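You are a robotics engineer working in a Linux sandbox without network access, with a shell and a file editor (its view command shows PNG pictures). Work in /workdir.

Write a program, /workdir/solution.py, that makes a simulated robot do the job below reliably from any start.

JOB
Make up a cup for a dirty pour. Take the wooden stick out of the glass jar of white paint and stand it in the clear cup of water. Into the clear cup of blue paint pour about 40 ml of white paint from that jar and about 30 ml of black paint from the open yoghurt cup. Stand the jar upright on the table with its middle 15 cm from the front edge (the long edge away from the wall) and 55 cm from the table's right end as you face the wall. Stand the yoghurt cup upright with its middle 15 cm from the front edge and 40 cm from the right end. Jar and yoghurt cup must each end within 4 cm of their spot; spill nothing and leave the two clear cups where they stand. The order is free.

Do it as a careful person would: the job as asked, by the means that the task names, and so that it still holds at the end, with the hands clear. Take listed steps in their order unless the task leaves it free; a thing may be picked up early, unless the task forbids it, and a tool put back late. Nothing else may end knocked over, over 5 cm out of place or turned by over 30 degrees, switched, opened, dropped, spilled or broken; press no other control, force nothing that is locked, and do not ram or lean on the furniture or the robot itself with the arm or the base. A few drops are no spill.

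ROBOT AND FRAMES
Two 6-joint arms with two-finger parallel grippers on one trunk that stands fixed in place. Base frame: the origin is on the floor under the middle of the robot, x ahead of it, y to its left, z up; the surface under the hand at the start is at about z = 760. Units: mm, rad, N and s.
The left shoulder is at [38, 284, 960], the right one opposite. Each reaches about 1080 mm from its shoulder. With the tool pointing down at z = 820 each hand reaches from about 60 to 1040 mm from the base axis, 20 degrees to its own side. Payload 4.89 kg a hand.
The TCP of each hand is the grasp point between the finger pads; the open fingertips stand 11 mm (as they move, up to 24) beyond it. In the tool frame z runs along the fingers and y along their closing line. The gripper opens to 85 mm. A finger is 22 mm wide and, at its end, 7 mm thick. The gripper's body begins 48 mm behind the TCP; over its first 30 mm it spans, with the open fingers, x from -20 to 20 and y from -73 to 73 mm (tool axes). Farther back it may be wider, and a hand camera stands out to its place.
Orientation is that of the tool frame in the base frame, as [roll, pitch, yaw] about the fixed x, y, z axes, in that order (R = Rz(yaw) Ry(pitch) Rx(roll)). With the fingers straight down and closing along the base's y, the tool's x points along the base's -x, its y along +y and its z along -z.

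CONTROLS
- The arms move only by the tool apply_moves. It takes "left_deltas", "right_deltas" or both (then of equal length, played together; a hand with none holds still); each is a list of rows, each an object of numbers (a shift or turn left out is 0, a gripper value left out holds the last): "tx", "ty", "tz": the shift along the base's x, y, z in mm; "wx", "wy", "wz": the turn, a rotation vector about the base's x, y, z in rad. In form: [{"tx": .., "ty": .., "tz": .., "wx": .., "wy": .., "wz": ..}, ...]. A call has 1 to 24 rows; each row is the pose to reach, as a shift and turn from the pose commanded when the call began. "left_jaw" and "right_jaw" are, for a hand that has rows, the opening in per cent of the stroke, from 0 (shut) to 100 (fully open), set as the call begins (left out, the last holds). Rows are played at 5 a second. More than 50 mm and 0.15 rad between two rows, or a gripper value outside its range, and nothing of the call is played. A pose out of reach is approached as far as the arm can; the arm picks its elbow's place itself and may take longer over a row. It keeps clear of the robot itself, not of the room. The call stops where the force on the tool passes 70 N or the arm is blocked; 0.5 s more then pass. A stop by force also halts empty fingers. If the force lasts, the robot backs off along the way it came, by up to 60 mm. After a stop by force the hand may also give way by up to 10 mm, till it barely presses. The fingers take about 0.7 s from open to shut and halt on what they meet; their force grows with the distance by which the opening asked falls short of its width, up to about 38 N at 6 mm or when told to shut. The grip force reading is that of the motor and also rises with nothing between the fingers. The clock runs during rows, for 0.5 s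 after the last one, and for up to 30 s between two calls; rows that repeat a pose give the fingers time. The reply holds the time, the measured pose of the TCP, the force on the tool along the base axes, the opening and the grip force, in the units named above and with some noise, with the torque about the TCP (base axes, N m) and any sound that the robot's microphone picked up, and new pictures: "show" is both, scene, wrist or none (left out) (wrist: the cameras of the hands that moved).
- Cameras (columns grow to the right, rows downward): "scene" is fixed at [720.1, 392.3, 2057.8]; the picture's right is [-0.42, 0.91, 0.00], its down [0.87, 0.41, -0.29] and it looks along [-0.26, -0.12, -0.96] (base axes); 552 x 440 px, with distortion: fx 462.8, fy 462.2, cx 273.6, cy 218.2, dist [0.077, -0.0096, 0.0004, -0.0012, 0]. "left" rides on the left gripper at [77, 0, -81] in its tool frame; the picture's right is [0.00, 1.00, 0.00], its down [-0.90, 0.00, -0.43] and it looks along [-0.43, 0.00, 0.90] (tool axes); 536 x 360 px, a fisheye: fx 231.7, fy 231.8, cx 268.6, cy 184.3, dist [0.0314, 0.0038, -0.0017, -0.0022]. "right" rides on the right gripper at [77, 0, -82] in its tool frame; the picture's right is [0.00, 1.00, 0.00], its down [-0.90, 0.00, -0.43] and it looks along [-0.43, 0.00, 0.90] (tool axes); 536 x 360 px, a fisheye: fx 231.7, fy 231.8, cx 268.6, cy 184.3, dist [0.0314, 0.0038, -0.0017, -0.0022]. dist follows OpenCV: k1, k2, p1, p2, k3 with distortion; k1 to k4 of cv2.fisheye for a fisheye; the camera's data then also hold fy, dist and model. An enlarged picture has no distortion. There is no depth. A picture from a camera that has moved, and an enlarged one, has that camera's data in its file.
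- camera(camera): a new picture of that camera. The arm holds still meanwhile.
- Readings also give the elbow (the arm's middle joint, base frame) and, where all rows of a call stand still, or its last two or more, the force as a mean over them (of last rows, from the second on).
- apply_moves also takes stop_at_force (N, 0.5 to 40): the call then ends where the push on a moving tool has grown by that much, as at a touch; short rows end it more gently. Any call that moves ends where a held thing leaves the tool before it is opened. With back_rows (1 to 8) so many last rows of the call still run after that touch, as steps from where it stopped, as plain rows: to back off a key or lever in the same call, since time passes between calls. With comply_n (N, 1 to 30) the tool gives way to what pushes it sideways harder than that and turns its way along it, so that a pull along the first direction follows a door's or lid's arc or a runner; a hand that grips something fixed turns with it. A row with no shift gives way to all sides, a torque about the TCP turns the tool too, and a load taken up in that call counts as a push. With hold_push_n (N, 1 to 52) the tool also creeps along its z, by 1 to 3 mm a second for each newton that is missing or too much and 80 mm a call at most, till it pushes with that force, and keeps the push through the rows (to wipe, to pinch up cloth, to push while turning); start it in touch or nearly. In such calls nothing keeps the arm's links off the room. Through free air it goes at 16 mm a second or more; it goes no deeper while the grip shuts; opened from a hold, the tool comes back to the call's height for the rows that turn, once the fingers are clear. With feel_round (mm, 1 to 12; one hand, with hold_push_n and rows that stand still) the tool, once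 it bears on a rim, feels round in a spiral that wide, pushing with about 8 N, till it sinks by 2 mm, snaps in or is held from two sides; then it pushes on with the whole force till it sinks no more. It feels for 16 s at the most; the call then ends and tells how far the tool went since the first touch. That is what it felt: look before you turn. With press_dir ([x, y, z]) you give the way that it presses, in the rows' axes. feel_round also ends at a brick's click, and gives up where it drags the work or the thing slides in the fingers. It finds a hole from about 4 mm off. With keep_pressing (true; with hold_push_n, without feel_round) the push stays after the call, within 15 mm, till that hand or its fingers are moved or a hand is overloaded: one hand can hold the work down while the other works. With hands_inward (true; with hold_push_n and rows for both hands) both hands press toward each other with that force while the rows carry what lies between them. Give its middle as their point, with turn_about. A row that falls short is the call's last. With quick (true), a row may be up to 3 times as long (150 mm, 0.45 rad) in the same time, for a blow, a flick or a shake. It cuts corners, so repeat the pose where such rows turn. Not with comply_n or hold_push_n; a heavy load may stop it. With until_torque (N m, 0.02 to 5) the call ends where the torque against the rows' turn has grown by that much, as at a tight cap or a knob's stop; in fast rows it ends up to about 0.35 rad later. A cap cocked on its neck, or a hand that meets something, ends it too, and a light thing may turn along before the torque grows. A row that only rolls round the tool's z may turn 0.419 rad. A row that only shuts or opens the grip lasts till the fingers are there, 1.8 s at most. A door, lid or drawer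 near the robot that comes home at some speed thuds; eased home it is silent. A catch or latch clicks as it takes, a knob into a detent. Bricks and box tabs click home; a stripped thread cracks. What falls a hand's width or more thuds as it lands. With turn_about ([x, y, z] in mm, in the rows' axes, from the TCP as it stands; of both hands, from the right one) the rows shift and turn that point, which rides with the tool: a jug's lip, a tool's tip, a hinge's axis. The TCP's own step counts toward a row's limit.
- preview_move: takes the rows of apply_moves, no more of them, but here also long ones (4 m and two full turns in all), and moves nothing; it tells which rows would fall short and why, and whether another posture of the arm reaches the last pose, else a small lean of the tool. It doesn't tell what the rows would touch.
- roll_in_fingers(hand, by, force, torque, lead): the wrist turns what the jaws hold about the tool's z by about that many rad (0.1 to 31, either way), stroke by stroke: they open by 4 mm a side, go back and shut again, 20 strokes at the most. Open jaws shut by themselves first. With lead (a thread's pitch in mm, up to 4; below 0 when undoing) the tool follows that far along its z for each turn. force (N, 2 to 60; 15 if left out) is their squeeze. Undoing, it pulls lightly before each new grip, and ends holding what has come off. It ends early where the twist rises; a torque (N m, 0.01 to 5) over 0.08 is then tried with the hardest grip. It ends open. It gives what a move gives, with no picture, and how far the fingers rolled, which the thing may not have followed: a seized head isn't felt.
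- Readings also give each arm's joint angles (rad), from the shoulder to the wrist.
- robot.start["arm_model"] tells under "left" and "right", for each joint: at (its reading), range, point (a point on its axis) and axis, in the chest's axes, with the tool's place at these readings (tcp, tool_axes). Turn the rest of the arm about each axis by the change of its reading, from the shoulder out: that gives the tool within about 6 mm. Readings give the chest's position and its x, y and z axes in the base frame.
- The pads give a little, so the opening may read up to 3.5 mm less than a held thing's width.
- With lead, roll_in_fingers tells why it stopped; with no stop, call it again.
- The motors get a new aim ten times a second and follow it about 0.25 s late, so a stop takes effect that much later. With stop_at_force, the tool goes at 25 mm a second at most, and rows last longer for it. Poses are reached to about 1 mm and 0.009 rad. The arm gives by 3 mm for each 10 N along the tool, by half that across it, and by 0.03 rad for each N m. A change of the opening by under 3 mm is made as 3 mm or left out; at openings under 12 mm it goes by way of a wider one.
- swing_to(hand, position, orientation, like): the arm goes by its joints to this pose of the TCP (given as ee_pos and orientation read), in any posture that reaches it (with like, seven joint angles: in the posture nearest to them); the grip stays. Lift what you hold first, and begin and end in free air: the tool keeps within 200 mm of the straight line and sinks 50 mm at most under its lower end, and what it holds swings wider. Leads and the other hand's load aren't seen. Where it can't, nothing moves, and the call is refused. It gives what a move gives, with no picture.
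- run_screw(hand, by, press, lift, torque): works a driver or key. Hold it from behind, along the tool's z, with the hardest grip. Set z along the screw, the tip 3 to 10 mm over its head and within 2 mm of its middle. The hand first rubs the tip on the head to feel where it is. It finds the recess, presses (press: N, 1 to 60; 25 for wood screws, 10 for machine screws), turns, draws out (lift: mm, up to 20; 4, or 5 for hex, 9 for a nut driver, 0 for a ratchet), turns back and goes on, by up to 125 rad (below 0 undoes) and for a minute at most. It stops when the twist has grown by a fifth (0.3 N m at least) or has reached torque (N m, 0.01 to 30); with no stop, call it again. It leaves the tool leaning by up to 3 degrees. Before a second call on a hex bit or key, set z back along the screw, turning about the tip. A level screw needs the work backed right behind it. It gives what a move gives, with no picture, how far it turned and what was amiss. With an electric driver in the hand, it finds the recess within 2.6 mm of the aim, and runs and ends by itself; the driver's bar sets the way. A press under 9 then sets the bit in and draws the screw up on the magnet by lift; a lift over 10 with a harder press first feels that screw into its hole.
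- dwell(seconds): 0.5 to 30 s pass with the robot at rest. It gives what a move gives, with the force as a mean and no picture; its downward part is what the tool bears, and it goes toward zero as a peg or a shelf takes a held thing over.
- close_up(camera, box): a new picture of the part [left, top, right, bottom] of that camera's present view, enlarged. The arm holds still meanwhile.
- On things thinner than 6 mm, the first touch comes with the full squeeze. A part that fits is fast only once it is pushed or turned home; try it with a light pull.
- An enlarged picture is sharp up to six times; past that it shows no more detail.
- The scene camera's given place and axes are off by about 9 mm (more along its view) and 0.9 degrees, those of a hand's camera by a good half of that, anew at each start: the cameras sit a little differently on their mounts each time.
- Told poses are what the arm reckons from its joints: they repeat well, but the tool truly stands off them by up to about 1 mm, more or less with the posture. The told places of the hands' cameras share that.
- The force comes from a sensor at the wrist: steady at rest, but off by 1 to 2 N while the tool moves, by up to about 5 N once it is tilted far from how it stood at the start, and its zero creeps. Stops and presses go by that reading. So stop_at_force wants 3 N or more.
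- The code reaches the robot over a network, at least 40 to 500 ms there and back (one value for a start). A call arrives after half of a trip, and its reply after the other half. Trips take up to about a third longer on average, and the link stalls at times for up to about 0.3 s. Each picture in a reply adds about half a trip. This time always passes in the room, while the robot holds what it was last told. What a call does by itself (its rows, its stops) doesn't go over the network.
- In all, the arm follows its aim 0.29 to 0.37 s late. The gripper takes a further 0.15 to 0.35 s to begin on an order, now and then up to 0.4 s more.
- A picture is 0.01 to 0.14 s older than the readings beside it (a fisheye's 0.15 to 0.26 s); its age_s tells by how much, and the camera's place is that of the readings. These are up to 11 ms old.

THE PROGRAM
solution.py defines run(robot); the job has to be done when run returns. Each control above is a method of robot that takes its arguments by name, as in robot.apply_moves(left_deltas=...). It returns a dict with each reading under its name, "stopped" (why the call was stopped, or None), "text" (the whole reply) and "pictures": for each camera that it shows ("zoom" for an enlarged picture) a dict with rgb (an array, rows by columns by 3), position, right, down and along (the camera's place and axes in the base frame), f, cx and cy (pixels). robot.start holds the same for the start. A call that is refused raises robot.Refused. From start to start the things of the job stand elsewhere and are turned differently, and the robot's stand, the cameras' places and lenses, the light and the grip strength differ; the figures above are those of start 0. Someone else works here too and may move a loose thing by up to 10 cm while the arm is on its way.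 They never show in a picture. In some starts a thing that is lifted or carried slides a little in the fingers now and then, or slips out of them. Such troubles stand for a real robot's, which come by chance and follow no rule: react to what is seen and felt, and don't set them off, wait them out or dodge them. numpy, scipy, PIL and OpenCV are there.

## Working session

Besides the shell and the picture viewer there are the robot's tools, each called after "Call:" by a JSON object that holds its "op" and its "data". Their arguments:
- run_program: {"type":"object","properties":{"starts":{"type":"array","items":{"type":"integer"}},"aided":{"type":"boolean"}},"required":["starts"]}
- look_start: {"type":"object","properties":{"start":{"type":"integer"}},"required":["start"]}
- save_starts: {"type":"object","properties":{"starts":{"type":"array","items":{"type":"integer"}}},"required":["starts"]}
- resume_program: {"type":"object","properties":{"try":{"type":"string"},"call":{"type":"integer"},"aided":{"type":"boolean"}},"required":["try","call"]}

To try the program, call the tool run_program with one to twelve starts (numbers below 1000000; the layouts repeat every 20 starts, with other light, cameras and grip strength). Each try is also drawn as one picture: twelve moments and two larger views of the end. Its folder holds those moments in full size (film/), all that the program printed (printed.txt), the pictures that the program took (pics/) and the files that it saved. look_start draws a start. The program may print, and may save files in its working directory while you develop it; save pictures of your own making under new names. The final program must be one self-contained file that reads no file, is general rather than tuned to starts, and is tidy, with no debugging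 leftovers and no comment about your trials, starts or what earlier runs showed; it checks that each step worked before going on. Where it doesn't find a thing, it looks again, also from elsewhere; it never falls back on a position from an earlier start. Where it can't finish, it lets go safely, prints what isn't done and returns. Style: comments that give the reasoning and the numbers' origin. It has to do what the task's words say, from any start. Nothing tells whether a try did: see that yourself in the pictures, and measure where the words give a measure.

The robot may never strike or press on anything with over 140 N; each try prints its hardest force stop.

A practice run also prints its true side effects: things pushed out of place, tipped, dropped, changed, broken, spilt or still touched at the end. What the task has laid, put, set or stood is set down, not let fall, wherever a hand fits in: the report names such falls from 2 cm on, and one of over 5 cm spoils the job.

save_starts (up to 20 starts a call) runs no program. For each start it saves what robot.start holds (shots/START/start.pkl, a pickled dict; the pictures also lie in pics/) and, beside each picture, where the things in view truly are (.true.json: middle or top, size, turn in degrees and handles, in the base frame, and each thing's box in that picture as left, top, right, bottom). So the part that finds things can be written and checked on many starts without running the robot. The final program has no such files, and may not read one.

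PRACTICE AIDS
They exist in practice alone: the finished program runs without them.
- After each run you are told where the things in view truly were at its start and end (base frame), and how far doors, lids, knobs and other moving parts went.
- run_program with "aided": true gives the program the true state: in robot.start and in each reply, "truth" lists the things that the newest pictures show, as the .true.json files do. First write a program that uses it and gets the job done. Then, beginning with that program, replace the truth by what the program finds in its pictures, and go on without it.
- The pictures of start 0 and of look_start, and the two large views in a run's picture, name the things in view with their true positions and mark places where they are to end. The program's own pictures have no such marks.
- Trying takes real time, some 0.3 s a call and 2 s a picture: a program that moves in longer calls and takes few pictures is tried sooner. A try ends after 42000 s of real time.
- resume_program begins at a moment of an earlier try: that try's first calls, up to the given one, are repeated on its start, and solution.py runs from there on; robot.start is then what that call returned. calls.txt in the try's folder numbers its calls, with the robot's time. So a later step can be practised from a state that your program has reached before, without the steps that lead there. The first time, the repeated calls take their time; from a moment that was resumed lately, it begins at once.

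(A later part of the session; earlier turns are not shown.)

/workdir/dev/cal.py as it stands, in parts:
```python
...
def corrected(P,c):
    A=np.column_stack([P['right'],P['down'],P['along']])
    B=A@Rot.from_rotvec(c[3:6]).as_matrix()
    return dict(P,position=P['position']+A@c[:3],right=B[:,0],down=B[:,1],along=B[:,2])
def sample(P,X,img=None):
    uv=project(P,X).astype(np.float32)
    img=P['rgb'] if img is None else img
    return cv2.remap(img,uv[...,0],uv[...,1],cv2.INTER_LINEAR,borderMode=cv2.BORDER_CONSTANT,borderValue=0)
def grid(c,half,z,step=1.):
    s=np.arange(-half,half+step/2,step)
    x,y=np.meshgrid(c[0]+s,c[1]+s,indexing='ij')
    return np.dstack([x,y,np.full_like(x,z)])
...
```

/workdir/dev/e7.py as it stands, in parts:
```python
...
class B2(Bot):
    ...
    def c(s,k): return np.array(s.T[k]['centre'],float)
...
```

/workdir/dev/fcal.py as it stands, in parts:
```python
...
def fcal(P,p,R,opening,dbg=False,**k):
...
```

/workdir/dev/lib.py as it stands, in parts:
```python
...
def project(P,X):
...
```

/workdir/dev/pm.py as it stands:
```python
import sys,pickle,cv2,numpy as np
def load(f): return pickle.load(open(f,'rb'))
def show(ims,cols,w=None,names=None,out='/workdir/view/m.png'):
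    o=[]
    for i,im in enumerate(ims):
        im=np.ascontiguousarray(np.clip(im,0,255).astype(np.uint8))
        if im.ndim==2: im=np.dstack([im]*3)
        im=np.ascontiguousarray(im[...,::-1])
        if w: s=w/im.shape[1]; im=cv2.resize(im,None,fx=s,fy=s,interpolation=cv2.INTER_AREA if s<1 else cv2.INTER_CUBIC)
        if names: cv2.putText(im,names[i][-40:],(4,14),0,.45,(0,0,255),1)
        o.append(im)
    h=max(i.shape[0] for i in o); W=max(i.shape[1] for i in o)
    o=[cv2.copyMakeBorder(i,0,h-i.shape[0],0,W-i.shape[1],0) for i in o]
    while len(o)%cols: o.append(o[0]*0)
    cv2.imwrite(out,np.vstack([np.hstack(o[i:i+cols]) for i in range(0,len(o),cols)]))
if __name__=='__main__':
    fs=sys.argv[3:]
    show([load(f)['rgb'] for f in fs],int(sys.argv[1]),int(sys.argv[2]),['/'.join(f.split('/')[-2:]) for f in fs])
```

View /workdir/view/m1.png

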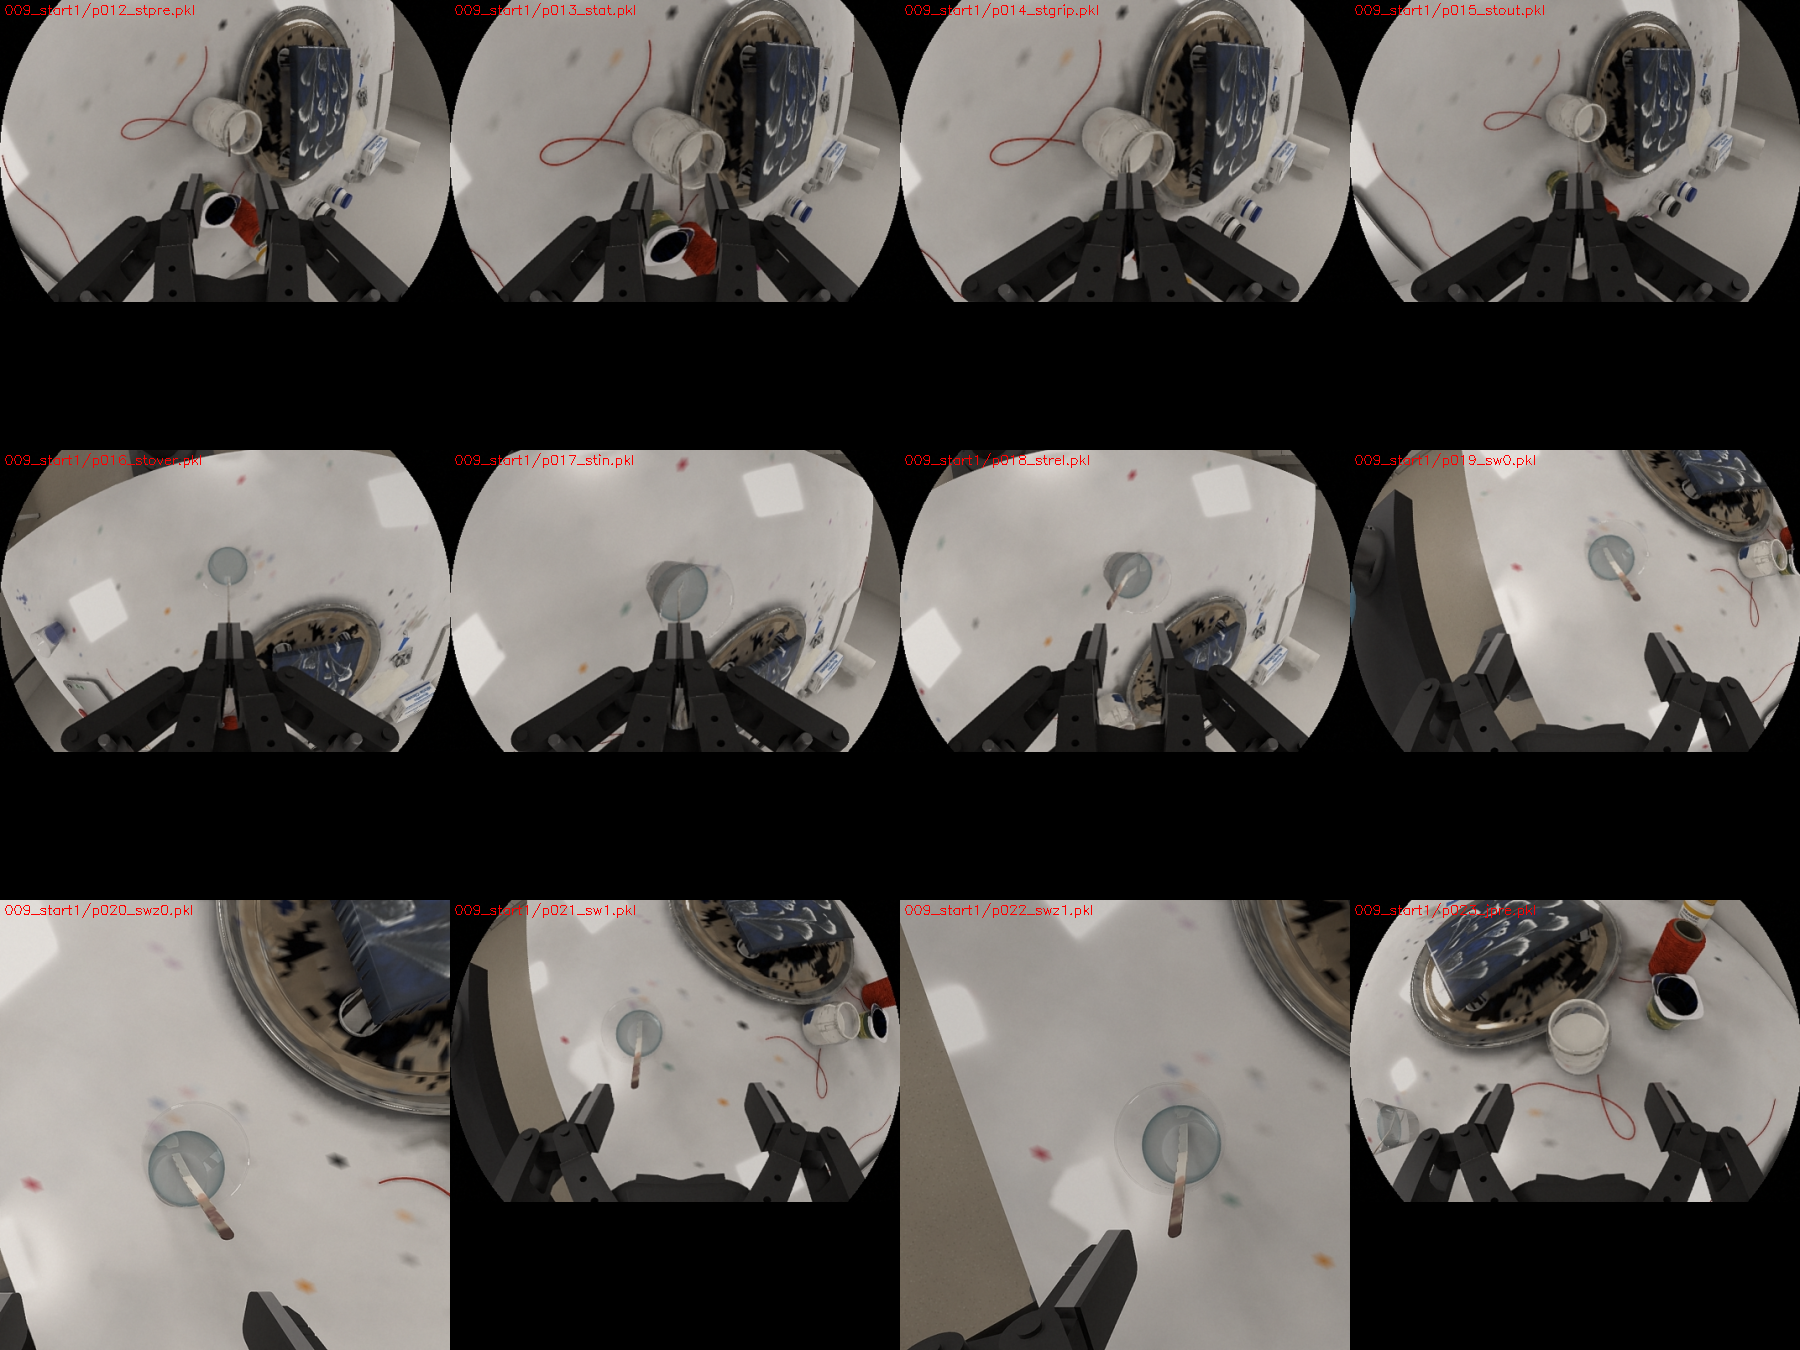

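View /workdir/view/m.png

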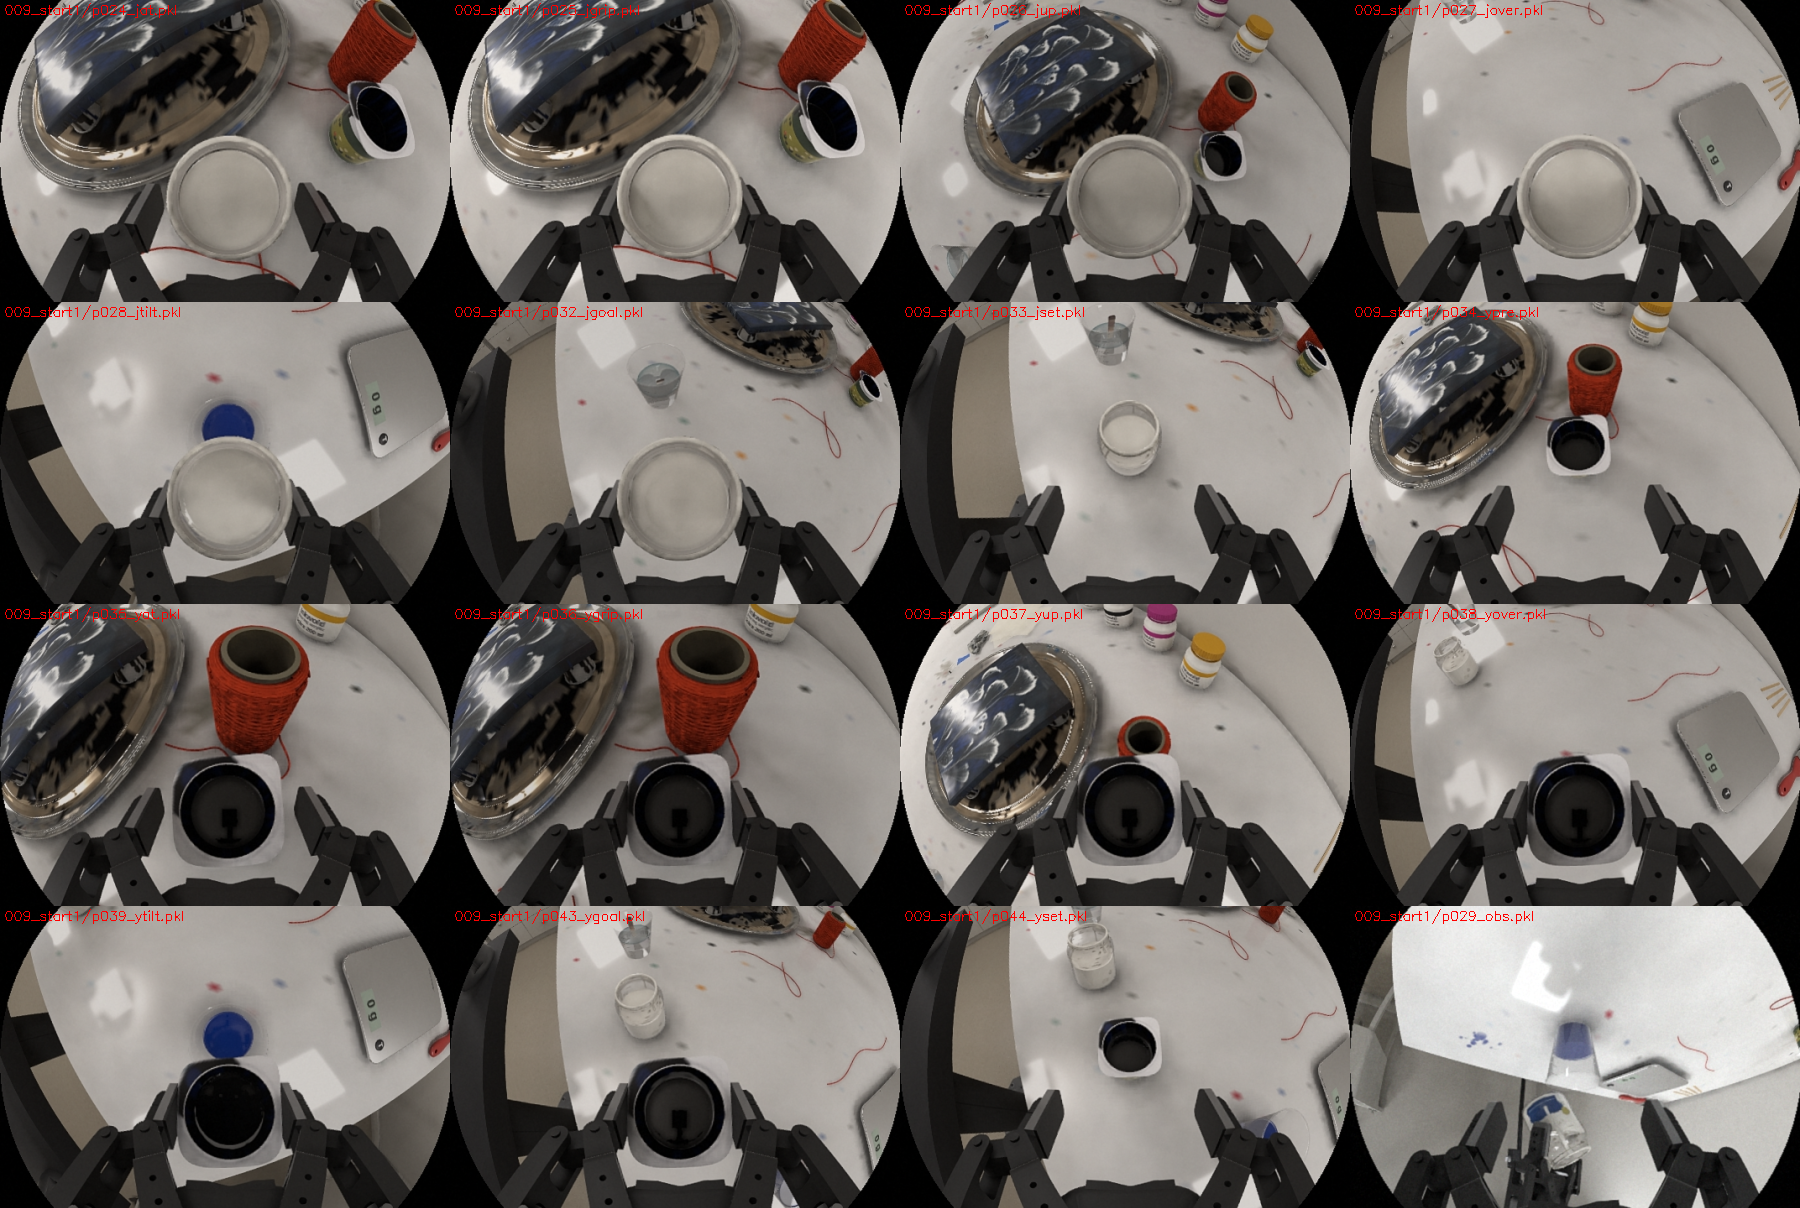

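```bash
cd /workdir; cat > dev/h.py <<'E'
# harness
import sys,glob,pickle,cv2,numpy as np,os
sys.path.insert(0,'/workdir/dev')
from pm import show,load
for f in ('lib','cal','fcal'): exec(open(f'/workdir/dev/{f}.py').read())
RUNS=[f'/workdir/runs/009_start{s}' for s in (1,2,3,5,8,11,16,19)]
_c={}
def calib(run,h):
    if (run,h) not in _c:
        P=load(glob.glob(f'{run}/p*_cal_{h}.pkl')[0]); _c[run,h]=fcal(P,*P['pose'][h],P['opening'][h])[0]
    return _c[run,h]
def get(run,tag,h='right',k=0):
    P=load(sorted(glob.glob(f'{run}/p???_{tag}.pkl'))[k]); return corrected(P,calib(run,h))
def tc(P,k): return np.array(P['truth'][k]['centre'],float)
E
cat > dev/t1.py <<'E'
from h import *
ims=[];nm=[]
for run in RUNS:
    for tag in ('sv2','sv3','sv1','st0','stz0','stz1','jpre','jset'):
        P=get(run,tag); c=tc(P,'paint jar')
        im=sample(P,grid(c,55,844,.5)); 
        for a in np.arange(0,6.28,.785): cv2.circle(im,(int(110+51*np.cos(a)),int(110+51*np.sin(a))),1,(255,0,0),-1)
        ims.append(im); nm.append(run[-3:]+tag)
show(ims,8,names=nm)
E
cd dev; python3 t1.py
```

```text
(no output)
```

View /workdir/view/m.png

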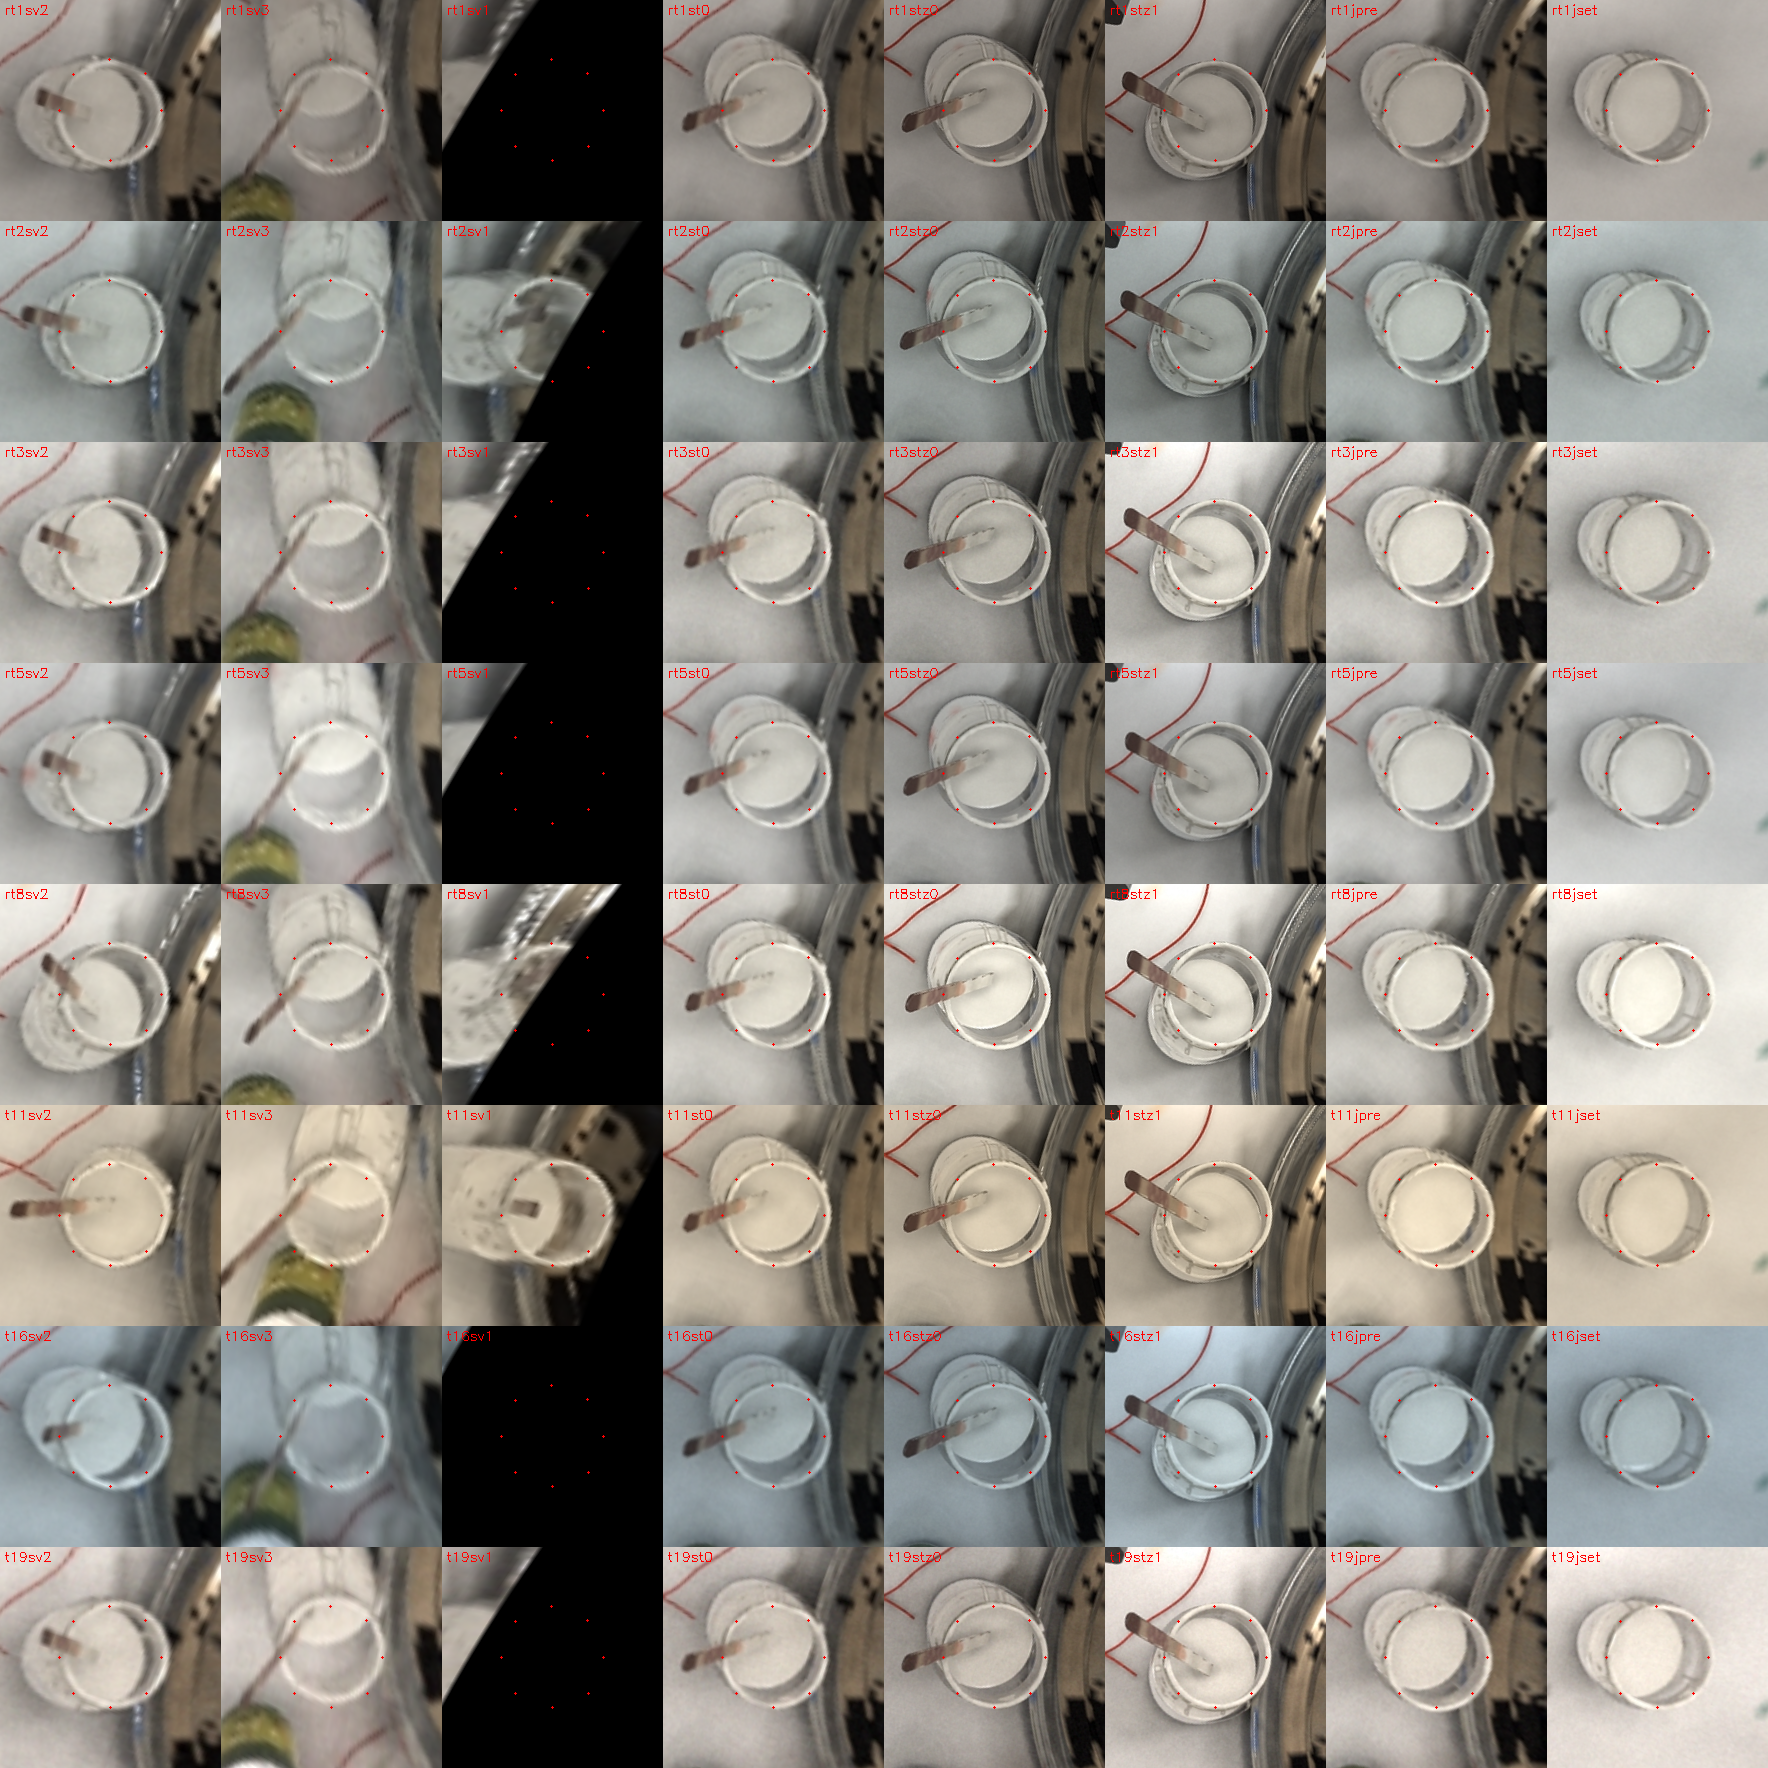

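```bash
cd /workdir/dev; cat > see.py <<'E'
def in_view(P,X):
    d=X-P['position']; x,y,z=d@P['right'],d@P['down'],d@P['along']
    r=np.hypot(x,y)+1e-9; t=np.arctan2(r,z); a,b=x/r*t,y/r*t
    uv=project(P,X); H,W=P['rgb'].shape[:2]
    ok=(t<1.08)&(uv>1).all(-1)&(uv<[W-2,H-2]).all(-1)
    return ok&(b<.55)&~((b>.12)&(np.abs(a)>.29))
def balanced(P):
    im=P['rgb'].astype(np.float32); g=im.sum(2)
    lo,hi=np.percentile(g,(60,90))
    return im/np.median(im[(g>=lo)&(g<=hi)],axis=0)
class Map:
    def __init__(s,P,centre,half,z,step,margin=46):
        s.step=step; s.m=int(np.ceil(margin/step)); s.n=2*int(half/step)+1
        X=grid(centre,(s.n//2+s.m)*step,z,step)
        s.rgb=sample(P,X,balanced(P)); s.rgb[~in_view(P,X)]=np.nan
        s.xy=X[s.m:-s.m,s.m:-s.m,:2]
    def ring(s,f,r,n=32):
        out=[]
        for a in np.arange(n)*2*np.pi/n:
            M=np.float32([[1,0,s.m+r*np.sin(a)/s.step],[0,1,s.m+r*np.cos(a)/s.step]])
            out.append(cv2.warpAffine(f,M,(s.n,s.n),flags=cv2.INTER_LINEAR|cv2.WARP_INVERSE_MAP))
        return np.array(out)
def agree(e,cap):
    return np.nan_to_num(np.clip(e/cap,-1,1)).mean(0)
def jar_score(m):
    g=np.log(m.rgb.mean(2)+.05)
    rim=m.ring(g,25.5)
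    e=np.minimum(rim-m.ring(g,22.5),rim-m.ring(g,28.5))
    white=np.log(m.rgb.min(2)+.05)
    return agree(e,.05)*np.clip(1+agree(m.ring(white,12,8)+.3,.3),0,1)
def pot_score(m):
    g=np.log(m.rgb.mean(2)+.05)
    return agree(m.ring(g,30)-m.ring(g,25),1.8)*np.clip(agree(-m.ring(g,15,8),1),0,1)
def blue_score(m):
    r,g,b=m.rgb.transpose(2,0,1); f=(b-r)/(b+r+.1)
    return agree(m.ring(f,25)-m.ring(f,33),.5)
def water_score(m):
    r,g,b=m.rgb.transpose(2,0,1); f=(np.minimum(g,b)-r-np.abs(b-g))/(g+r+.1)
    return agree(m.ring(f,26)-m.ring(f,35),.04)
KINDS={'paint jar':(844,jar_score),'yoghurt cup':(816,pot_score),'cup of blue':(793,blue_score),'mixing cup':(800,water_score)}
E
cat > t2.py <<'E'
from h import *
exec(open('see.py').read())
import time
k=sys.argv[1]; z,fn=KINDS[k]
for tag in sys.argv[2:]:
    print(tag)
    for run in RUNS:
        P=get(run,tag); c=tc(P,k); t=time.time()
        m=Map(P,P['position'],330,z,1.5); S=fn(m)
        d=np.linalg.norm(m.xy-c[:2],axis=-1)
        if not (d<10).any(): print('   out'); continue
        i=np.unravel_index(np.where(d<12,S,-9).argmax(),S.shape); j=np.unravel_index(np.where(d>25,S,-9).argmax(),S.shape)
        print('  ',run[-7:],'off %3.0f'%np.linalg.norm(c[:2]-P['position'][:2]),'true %.2f'%S[i],m.xy[i]-c[:2],'false %.2f'%S[j],(m.xy[j]-c[:2]).round(),'%.1fs'%(time.time()-t))
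E
python3 t2.py 'paint jar' sv2 sv3 sv0 st0 jpre jset;  python3 t2.py 'yoghurt cup' sv2 sv3 sv1 ypre yset
```

```text
sv2
   _start1 off 103 true 0.39 [1.   0.29] false 0.09 [112. 174.] 0.3s
   _start2 off  51 true 0.42 [-0.41  0.54] false 0.20 [ 37. 265.] 0.2s
   _start3 off 100 true 0.43 [-0.62  2.19] false 0.11 [317.  38.] 0.2s
   _start5 off 100 true 0.51 [1.04 2.33] false 0.12 [ 30. 200.] 0.2s
   _start8 off 120 true 0.37 [-0.1   1.74] false 0.30 [351. 140.] 0.2s
   start11 off  42 true 0.83 [-1.44  3.1 ] false 0.07 [-34. -34.] 0.2s
   start16 off 111 true 0.45 [0.05 3.12] false 0.08 [116. 153.] 0.2s
   start19 off 104 true 0.43 [-1.95  1.82] false 0.19 [339. 134.] 0.2s
sv3
   _start1 off 250 true 0.77 [4.2  1.69] false 0.13 [  6. 204.] 0.2s
   _start2 off 247 true 0.64 [-0.81 -0.07] false 0.11 [-64. 268.] 0.2s
   _start3 off 245 true 0.75 [1.58 2.5 ] false 0.12 [-217. -242.] 0.2s
   _start5 off 249 true 0.63 [2.05 2.59] false 0.13 [-100.  223.] 0.2s
   _start8 off 194 true 0.78 [1.26 3.59] false 0.18 [ 97. 208.] 0.2s
   start11 off 300 true 0.47 [-2.23  2.91] false 0.12 [-46. 318.] 0.2s
   start16 off 302 true 0.43 [-1.06  2.27] false 0.10 [-81. 205.] 0.2s
   start19 off 245 true 0.41 [-4.25  0.42] false 0.16 [ 86. 201.] 0.2s
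sv0
   out
   out
   out
   out
   out
   start11 off 433 true 0.00 [-11.03  -3.5 ] false 0.07 [ -50. -425.] 0.2s
   out
   out
st0
   _start1 off  76 true 0.86 [1.2  0.79] false 0.16 [ 75. 148.] 0.2s
   _start2 off  75 true 0.69 [-0.41  0.75] false 0.17 [-59. 194.] 0.2s
   _start3 off  71 true 0.55 [0.38 2.5 ] false 0.17 [ 71. 151.] 0.2s
   _start5 off  75 true 0.68 [1.67 2.82] false 0.14 [-49. 186.] 0.2s
   _start8 off  70 true 0.35 [1.71 1.34] false 0.19 [ 74. 150.] 0.2s
   start11 off  72 true 0.68 [-0.23  2.79] false 0.21 [ 72. 150.] 0.2s
   start16 off  77 true 0.65 [0.83 1.97] false 0.15 [-58. 195.] 0.2s
   start19 off  72 true 0.63 [-1.03  0.73] false 0.22 [ 74. 148.] 0.2s
jpre
   _start1 off  67 true 0.54 [2.49 0.07] false 0.19 [100. 186.] 0.2s
   _start2 off  64 true 0.59 [0.53 0.52] false 0.12 [ 97. 188.] 0.2s
   _start3 off  62 true 0.62 [1.35 2.41] false 0.16 [ 99. 190.] 0.2s
   _start5 off  62 true 0.66 [2.38 2.32] false 0.16 [101. 190.] 0.2s
   _start8 off  66 true 0.58 [2.21 2.2 ] false 0.14 [292.  41.] 0.2s
   start11 off  61 true 0.46 [0.77 1.64] false 0.13 [100. 207.] 0.2s
   start16 off  62 true 0.28 [0.44 2.2 ] false 0.18 [ 99. 190.] 0.2s
   start19 off  65 true 0.51 [0.24 1.19] false 0.21 [101. 189.] 0.2s
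jset
   _start1 off  68 true 0.42 [1.84 2.37] false 0.10 [293. 181.] 0.2s
   _start2 off  63 true 0.41 [0.08 2.29] false 0.07 [-31.  40.] 0.2s
   _start3 off  64 true 0.33 [1.27 3.48] false 0.11 [-224.    9.] 0.2s
   _start5 off  63 true 0.51 [1.85 3.54] false 0.11 [143. 163.] 0.2s
   _start8 off  66 true 0.62 [0.67 2.68] false 0.08 [ 38. 163.] 0.3s
   start11 off  65 true 0.46 [-0.33  2.62] false 0.10 [235. 181.] 0.2s
   start16 off  63 true 0.42 [1.59 2.67] false 0.12 [285. 181.] 0.2s
   start19 off  66 true 0.31 [0.55 2.39] false 0.13 [-284.  259.] 0.2s
sv2
   _start1 off 141 true 0.93 [ 1.   -1.71] false 0.30 [-63. 123.] 0.2s
   _start2 off 127 true 0.83 [-1.91 -0.46] false 0.32 [-66. 132.] 0.1s
   _start3 off 136 true 0.85 [-0.62  0.19] false 0.29 [-65. 125.] 0.1s
   _start5 off 140 true 0.81 [-0.46  0.33] false 0.29 [-65. 126.] 0.1s
   _start8 off  95 true 0.90 [-0.1   1.24] false 0.30 [-56. 126.] 0.1s
   start11 off 175 true 0.81 [-2.94  1.1 ] false 0.28 [-72. 141.] 0.2s
   start16 off 189 true 0.75 [-2.95  1.12] false 0.28 [-73. 126.] 0.1s
   start19 off 137 true 0.74 [-3.45  0.82] false 0.29 [-66. 127.] 0.1s
sv3
   out
   out
   out
   out
   _start8 off 318 true 0.87 [-1.74  1.59] false 0.30 [-92. 134.] 0.1s
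   out
   out
   out
sv1
   _start1 off 347 true 0.00 [-11.59  -1.91] false 0.05 [-10. -47.] 0.1s
   _start2 off 299 true 0.64 [-3.12 -1.47] false 0.09 [-18. -22.] 0.1s
   _start3 off 344 true 0.00 [-10.72  -4.3 ] false 0.06 [-327. -243.] 0.1s
   _start5 off 346 true 0.00 [-10.94  -4.2 ] false 0.03 [-12. -49.] 0.1s
   _start8 off 332 true 0.02 [-2.4  -1.16] false 0.07 [-10. -61.] 0.1s
   start11 off 280 true 0.83 [-2.44 -0.11] false 0.13 [-164.  108.] 0.1s
   start16 off 366 true 0.00 [-10.85  -4.71] false 0.22 [-254. -293.] 0.2s
   start19 off 346 true 0.00 [-11.14  -3.18] false 0.05 [-272. -215.] 0.1s
ypre
   _start1 off  70 true 0.95 [ 0.22 -2.62] false 0.35 [99. 80.] 0.1s
   _start2 off  67 true 0.94 [-1.21 -1.15] false 0.33 [96. 78.] 0.1s
   _start3 off  66 true 0.94 [-0.95  0.01] false 0.35 [97. 80.] 0.1s
   _start5 off  65 true 0.94 [-0.13  0.97] false 0.35 [97. 83.] 0.1s
   _start8 off  69 true 0.93 [-0.86  0.82] false 0.34 [97. 80.] 0.1s
   start11 off  64 true 0.96 [-1.99  0.2 ] false 0.35 [97. 78.] 0.1s
   start16 off  65 true 0.90 [-0.32  1.08] false 0.33 [94. 82.] 0.1s
   start19 off  68 true 0.89 [-1.73  1.84] false 0.33 [96. 80.] 0.1s
yset
   _start1 off  70 true 0.91 [ 0.63 -2.29] false 0.14 [-250.   82.] 0.1s
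   _start2 off  68 true 0.91 [-0.64 -0.71] false 0.14 [-256.  125.] 0.1s
   _start3 off  64 true 0.89 [-0.33 -0.44] false 0.24 [ 84. -35.] 0.1s
   _start5 off  66 true 0.87 [ 0.94 -0.46] false 0.13 [140. -35.] 0.1s
   _start8 off  69 true 0.91 [ 0.06 -0.01] false 0.19 [-219.   97.] 0.1s
   start11 off  65 true 0.88 [-1.73 -0.53] false 0.17 [136. -41.] 0.1s
   start16 off  64 true 0.87 [-1.45  0.01] false 0.13 [-291.   84.] 0.1s
   start19 off  70 true 0.90 [-0.54  1.04] false 0.18 [119.  -2.] 0.1s
```

```bash
cd /workdir/dev; python3 t2.py 'cup of blue' sv0 sv1 sv2 jtilt ytilt;  python3 t2.py 'mixing cup' sv3 sv2 sv0 wat sw0
```

```text
sv0
   _start1 off  49 true 0.82 [ 2.4  -0.11] false 0.08 [25. -3.] 0.2s
   _start2 off  73 true 0.83 [-1.02  1.33] false 0.08 [-12.  22.] 0.1s
   _start3 off 148 true 0.48 [0.48 2.6 ] false 0.10 [20. 16.] 0.1s
   _start5 off 174 true 0.44 [1.77 2.01] false 0.14 [20. 16.] 0.1s
   _start8 off 208 true 0.37 [1.2  2.33] false 0.19 [ 4. 25.] 0.1s
   start11 off 145 true 0.52 [-0.53  2.5 ] false 0.10 [10. 24.] 0.1s
   start16 off 189 true 0.47 [-0.67  1.5 ] false 0.18 [16. 20.] 0.1s
   start19 off 202 true 0.37 [-0.44  2.72] false 0.18 [ 1. 25.] 0.1s
sv1
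   _start1 off 211 true 0.00 [-11.09  -4.41] false 0.08 [533. -19.] 0.1s
   _start2 off 221 true 0.00 [-11.62  -2.97] false 0.17 [351. 414.] 0.1s
   _start3 off 239 true 0.13 [0.28 1.7 ] false 0.08 [ 546. -141.] 0.1s
   _start5 off 178 true 0.08 [1.56 2.3 ] false 0.08 [ 479. -142.] 0.1s
   _start8 off 288 true 0.06 [0.1  2.84] false 0.09 [ 522. -201.] 0.1s
   start11 off 112 true 0.36 [-5.44  1.89] false 0.23 [382. 254.] 0.1s
   start16 off  85 true 0.63 [0.15 2.79] false 0.07 [24. -8.] 0.1s
   start19 off 220 true 0.09 [-5.14  6.82] false 0.08 [ 494. -182.] 0.1s
sv2
   _start1 off 361 true 0.00 [-10.5   -5.71] false 0.30 [359. 368.] 0.1s
   out
   _start3 off 283 true 0.00 [-10.62  -4.31] false 0.26 [369. 243.] 0.1s
   _start5 off 233 true 0.03 [3.04 3.83] false 0.28 [308. 244.] 0.1s
   _start8 off 272 true 0.00 [-11.1   -3.76] false 0.30 [404. 250.] 0.1s
   start11 off 302 true 0.00 [-11.94   0.1 ] false 0.23 [356. 348.] 0.1s
   start16 off 246 true 0.00 [-11.45  -3.38] false 0.30 [289. 303.] 0.1s
   start19 off 222 true 0.02 [-3.45  1.82] false 0.24 [322. 203.] 0.1s
jtilt
   _start1 off  37 true 0.60 [ 2.25 -0.78] false 0.24 [22. 13.] 0.1s
   _start2 off  40 true 0.69 [1.17 1.76] false 0.16 [25.  0.] 0.1s
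   _start3 off  40 true 0.68 [0.52 1.46] false 0.18 [-14.  21.] 0.1s
   _start5 off  37 true 0.61 [2.18 2.  ] false 0.22 [23.  9.] 0.1s
   _start8 off  39 true 0.65 [1.39 3.08] false 0.20 [25.  3.] 0.1s
   start11 off  41 true 0.64 [0.32 2.59] false 0.15 [-16.  19.] 0.1s
   start16 off  37 true 0.67 [0.42 2.67] false 0.21 [-16.  19.] 0.1s
   start19 off  39 true 0.61 [0.14 2.41] false 0.21 [-9. 23.] 0.1s
ytilt
   _start1 off  33 true 0.95 [ 2.03 -0.61] false 0.19 [ -1. -26.] 0.1s
   _start2 off  37 true 0.95 [0.24 0.67] false 0.14 [ -4. -25.] 0.1s
   _start3 off  36 true 0.88 [1.63 1.66] false 0.15 [-85. -24.] 0.1s
   _start5 off  34 true 0.89 [1.95 2.16] false 0.13 [-48. -47.] 0.1s
   _start8 off  35 true 0.92 [0.81 0.93] false 0.15 [ -7. -25.] 0.1s
   start11 off  37 true 0.89 [-1.44  1.97] false 0.13 [-82. -25.] 0.1s
   start16 off  36 true 0.95 [-0.    2.07] false 0.16 [-21. -14.] 0.1s
   start19 off  36 true 0.85 [-0.39  2.52] false 0.14 [-15. -20.] 0.1s
sv3
   _start1 off 128 true 0.65 [0.2  2.69] false 0.61 [350. -75.] 0.1s
   _start2 off  93 true 0.77 [-0.31  1.93] false 0.62 [186. 137.] 0.1s
   _start3 off 127 true 0.72 [0.08 4.  ] false 0.58 [245.  38.] 0.1s
   _start5 off 149 true 0.59 [-0.45  6.09] false 0.61 [271.  -9.] 0.1s
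   _start8 off 155 true 0.56 [-2.74  2.59] false 0.63 [204. 133.] 0.1s
   start11 off  51 true 0.74 [0.77 2.91] false 0.67 [178. 145.] 0.1s
   start16 off 151 true 0.64 [1.94 5.77] false 0.62 [171.  28.] 0.1s
   start19 off 131 true 0.76 [-2.75  6.92] false 0.63 [306. -88.] 0.1s
sv2
   _start1 off 339 true 0.43 [ 1.5  -0.21] false 0.64 [314.  12.] 0.1s
   _start2 off 296 true 0.50 [-4.41  1.04] false 0.62 [270. 132.] 0.1s
   _start3 off 311 true 0.43 [-3.62  3.69] false 0.62 [277.   7.] 0.1s
   _start5 off 337 true 0.40 [-1.46  5.83] false 0.64 [317. -23.] 0.1s
   _start8 off 384 true 0.24 [3.4  2.24] false 0.65 [314.   8.] 0.1s
   start11 off 213 true 0.45 [-5.94  4.6 ] false 0.68 [174. 149.] 0.1s
   start16 off 290 true 0.49 [-4.45  6.62] false 0.62 [284. -10.] 0.1s
   start19 off 318 true 0.39 [-6.45  6.82] false 0.69 [280.   7.] 0.1s
sv0
   out
   out
   out
   out
   out
   out
   out
   out
wat
   _start1 off   4 true 0.68 [5.2  1.19] false 0.65 [220. 136.] 0.1s
   _start2 off   5 true 0.74 [-0.02 -0.77] false 0.71 [186. 112.] 0.1s
   _start3 off   2 true 0.75 [1.78 4.1 ] false 0.74 [176. 132.] 0.1s
   _start5 off   3 true 0.70 [1.85 0.19] false 0.64 [197. 108.] 0.1s
   _start8 off   6 true 0.68 [-0.39  3.84] false 0.63 [208. 130.] 0.1s
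   start11 off   1 true 0.67 [0.56 4.19] false 0.66 [176. 145.] 0.1s
   start16 off   7 true 0.77 [2.32 2.41] false 0.69 [289.  17.] 0.1s
   start19 off   3 true 0.68 [-1.54  2.91] false 0.70 [177. 126.] 0.1s
sw0
   _start1 off  76 true 0.62 [5.41 3.19] false 0.67 [191.  63.] 0.1s
   _start2 off  75 true 0.72 [0.29 3.15] false 0.70 [159.  39.] 0.1s
   _start3 off  71 true 0.73 [2.88 5.4 ] false 0.64 [156.  62.] 0.1s
   _start5 off  75 true 0.67 [3.97 4.8 ] false 0.72 [169.  36.] 0.1s
   _start8 off  72 true 0.68 [2.7  6.01] false 0.63 [183.  56.] 0.1s
   start11 off  72 true 0.73 [1.67 4.6 ] false 0.60 [153.  75.] 0.1s
   start16 off  76 true 0.69 [3.21 4.88] false 0.74 [161.  41.] 0.1s
   start19 off  72 true 0.66 [1.18 4.52] false 0.70 [154.  57.] 0.1s
```

```bash
cd /workdir/dev; cat > t3.py <<'E'
from h import *
exec(open('see.py').read())
ims=[];nm=[]
for run in RUNS:
    for tag in ('sv3','wat','watz','sv2'):
        P=get(run,tag); c=tc(P,'mixing cup')
        im=sample(P,grid(c,55,805,.5),balanced(P)); r,g,b=im.transpose(2,0,1)
        f=((g+b)/2-r)/(g+r+.1)
        ims.append(im*180); nm.append(run[-3:]+tag); ims.append(128+f*1000); nm.append('')
        if tag=='wat': print(im[100:120,100:120].mean((0,1)),im[105:115,160:165].mean((0,1)),im[105:115,190:195].mean((0,1)))
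show(ims,8,names=nm)
print(P['truth']['mixing cup'],P['truth']['yoghurt cup'],P['truth']['paint jar'],P['truth']['cup of blue'],sep='\n')
E
python3 t3.py
```

```text
[0.78 0.82 0.82] [0.7  0.75 0.77] [0.9  0.89 0.93]
[0.77 0.81 0.82] [0.7  0.76 0.78] [0.96 0.95 0.96]
[0.75 0.79 0.79] [0.69 0.74 0.76] [0.91 0.92 0.92]
[0.76 0.81 0.81] [0.7  0.74 0.74] [0.94 0.95 0.95]
[0.76 0.8  0.81] [0.72 0.76 0.77] [0.92 0.91 0.91]
[0.75 0.79 0.79] [0.7  0.74 0.75] [0.93 0.92 0.92]
[0.75 0.79 0.8 ] [0.69 0.73 0.74] [0.94 0.93 0.94]
[0.77 0.8  0.81] [0.71 0.75 0.76] [0.95 0.94 0.95]
{'name': 'mixing cup', 'centre': [547.0, 228.0, 801.0], 'size': [75.0, 73.0, 81.0], 'yaw': 101.0, 'tilt': 0, 'foot_top_z': [760.0, 841.0]}
{'name': 'yoghurt cup', 'centre': [922.0, 102.0, 788.0], 'size': [76.0, 78.0, 56.0], 'yaw': -90.0, 'tilt': 0, 'foot_top_z': [760.0, 816.0]}
{'name': 'paint jar', 'centre': [793.0, 140.0, 802.0], 'size': [65.0, 64.0, 84.0], 'yaw': -90.0, 'tilt': 0, 'foot_top_z': [760.0, 844.0]}
{'name': 'cup of blue', 'centre': [622.0, -94.0, 801.0], 'size': [75.0, 73.0, 81.0], 'yaw': -56.0, 'tilt': 0, 'foot_top_z': [760.0, 841.0]}
```

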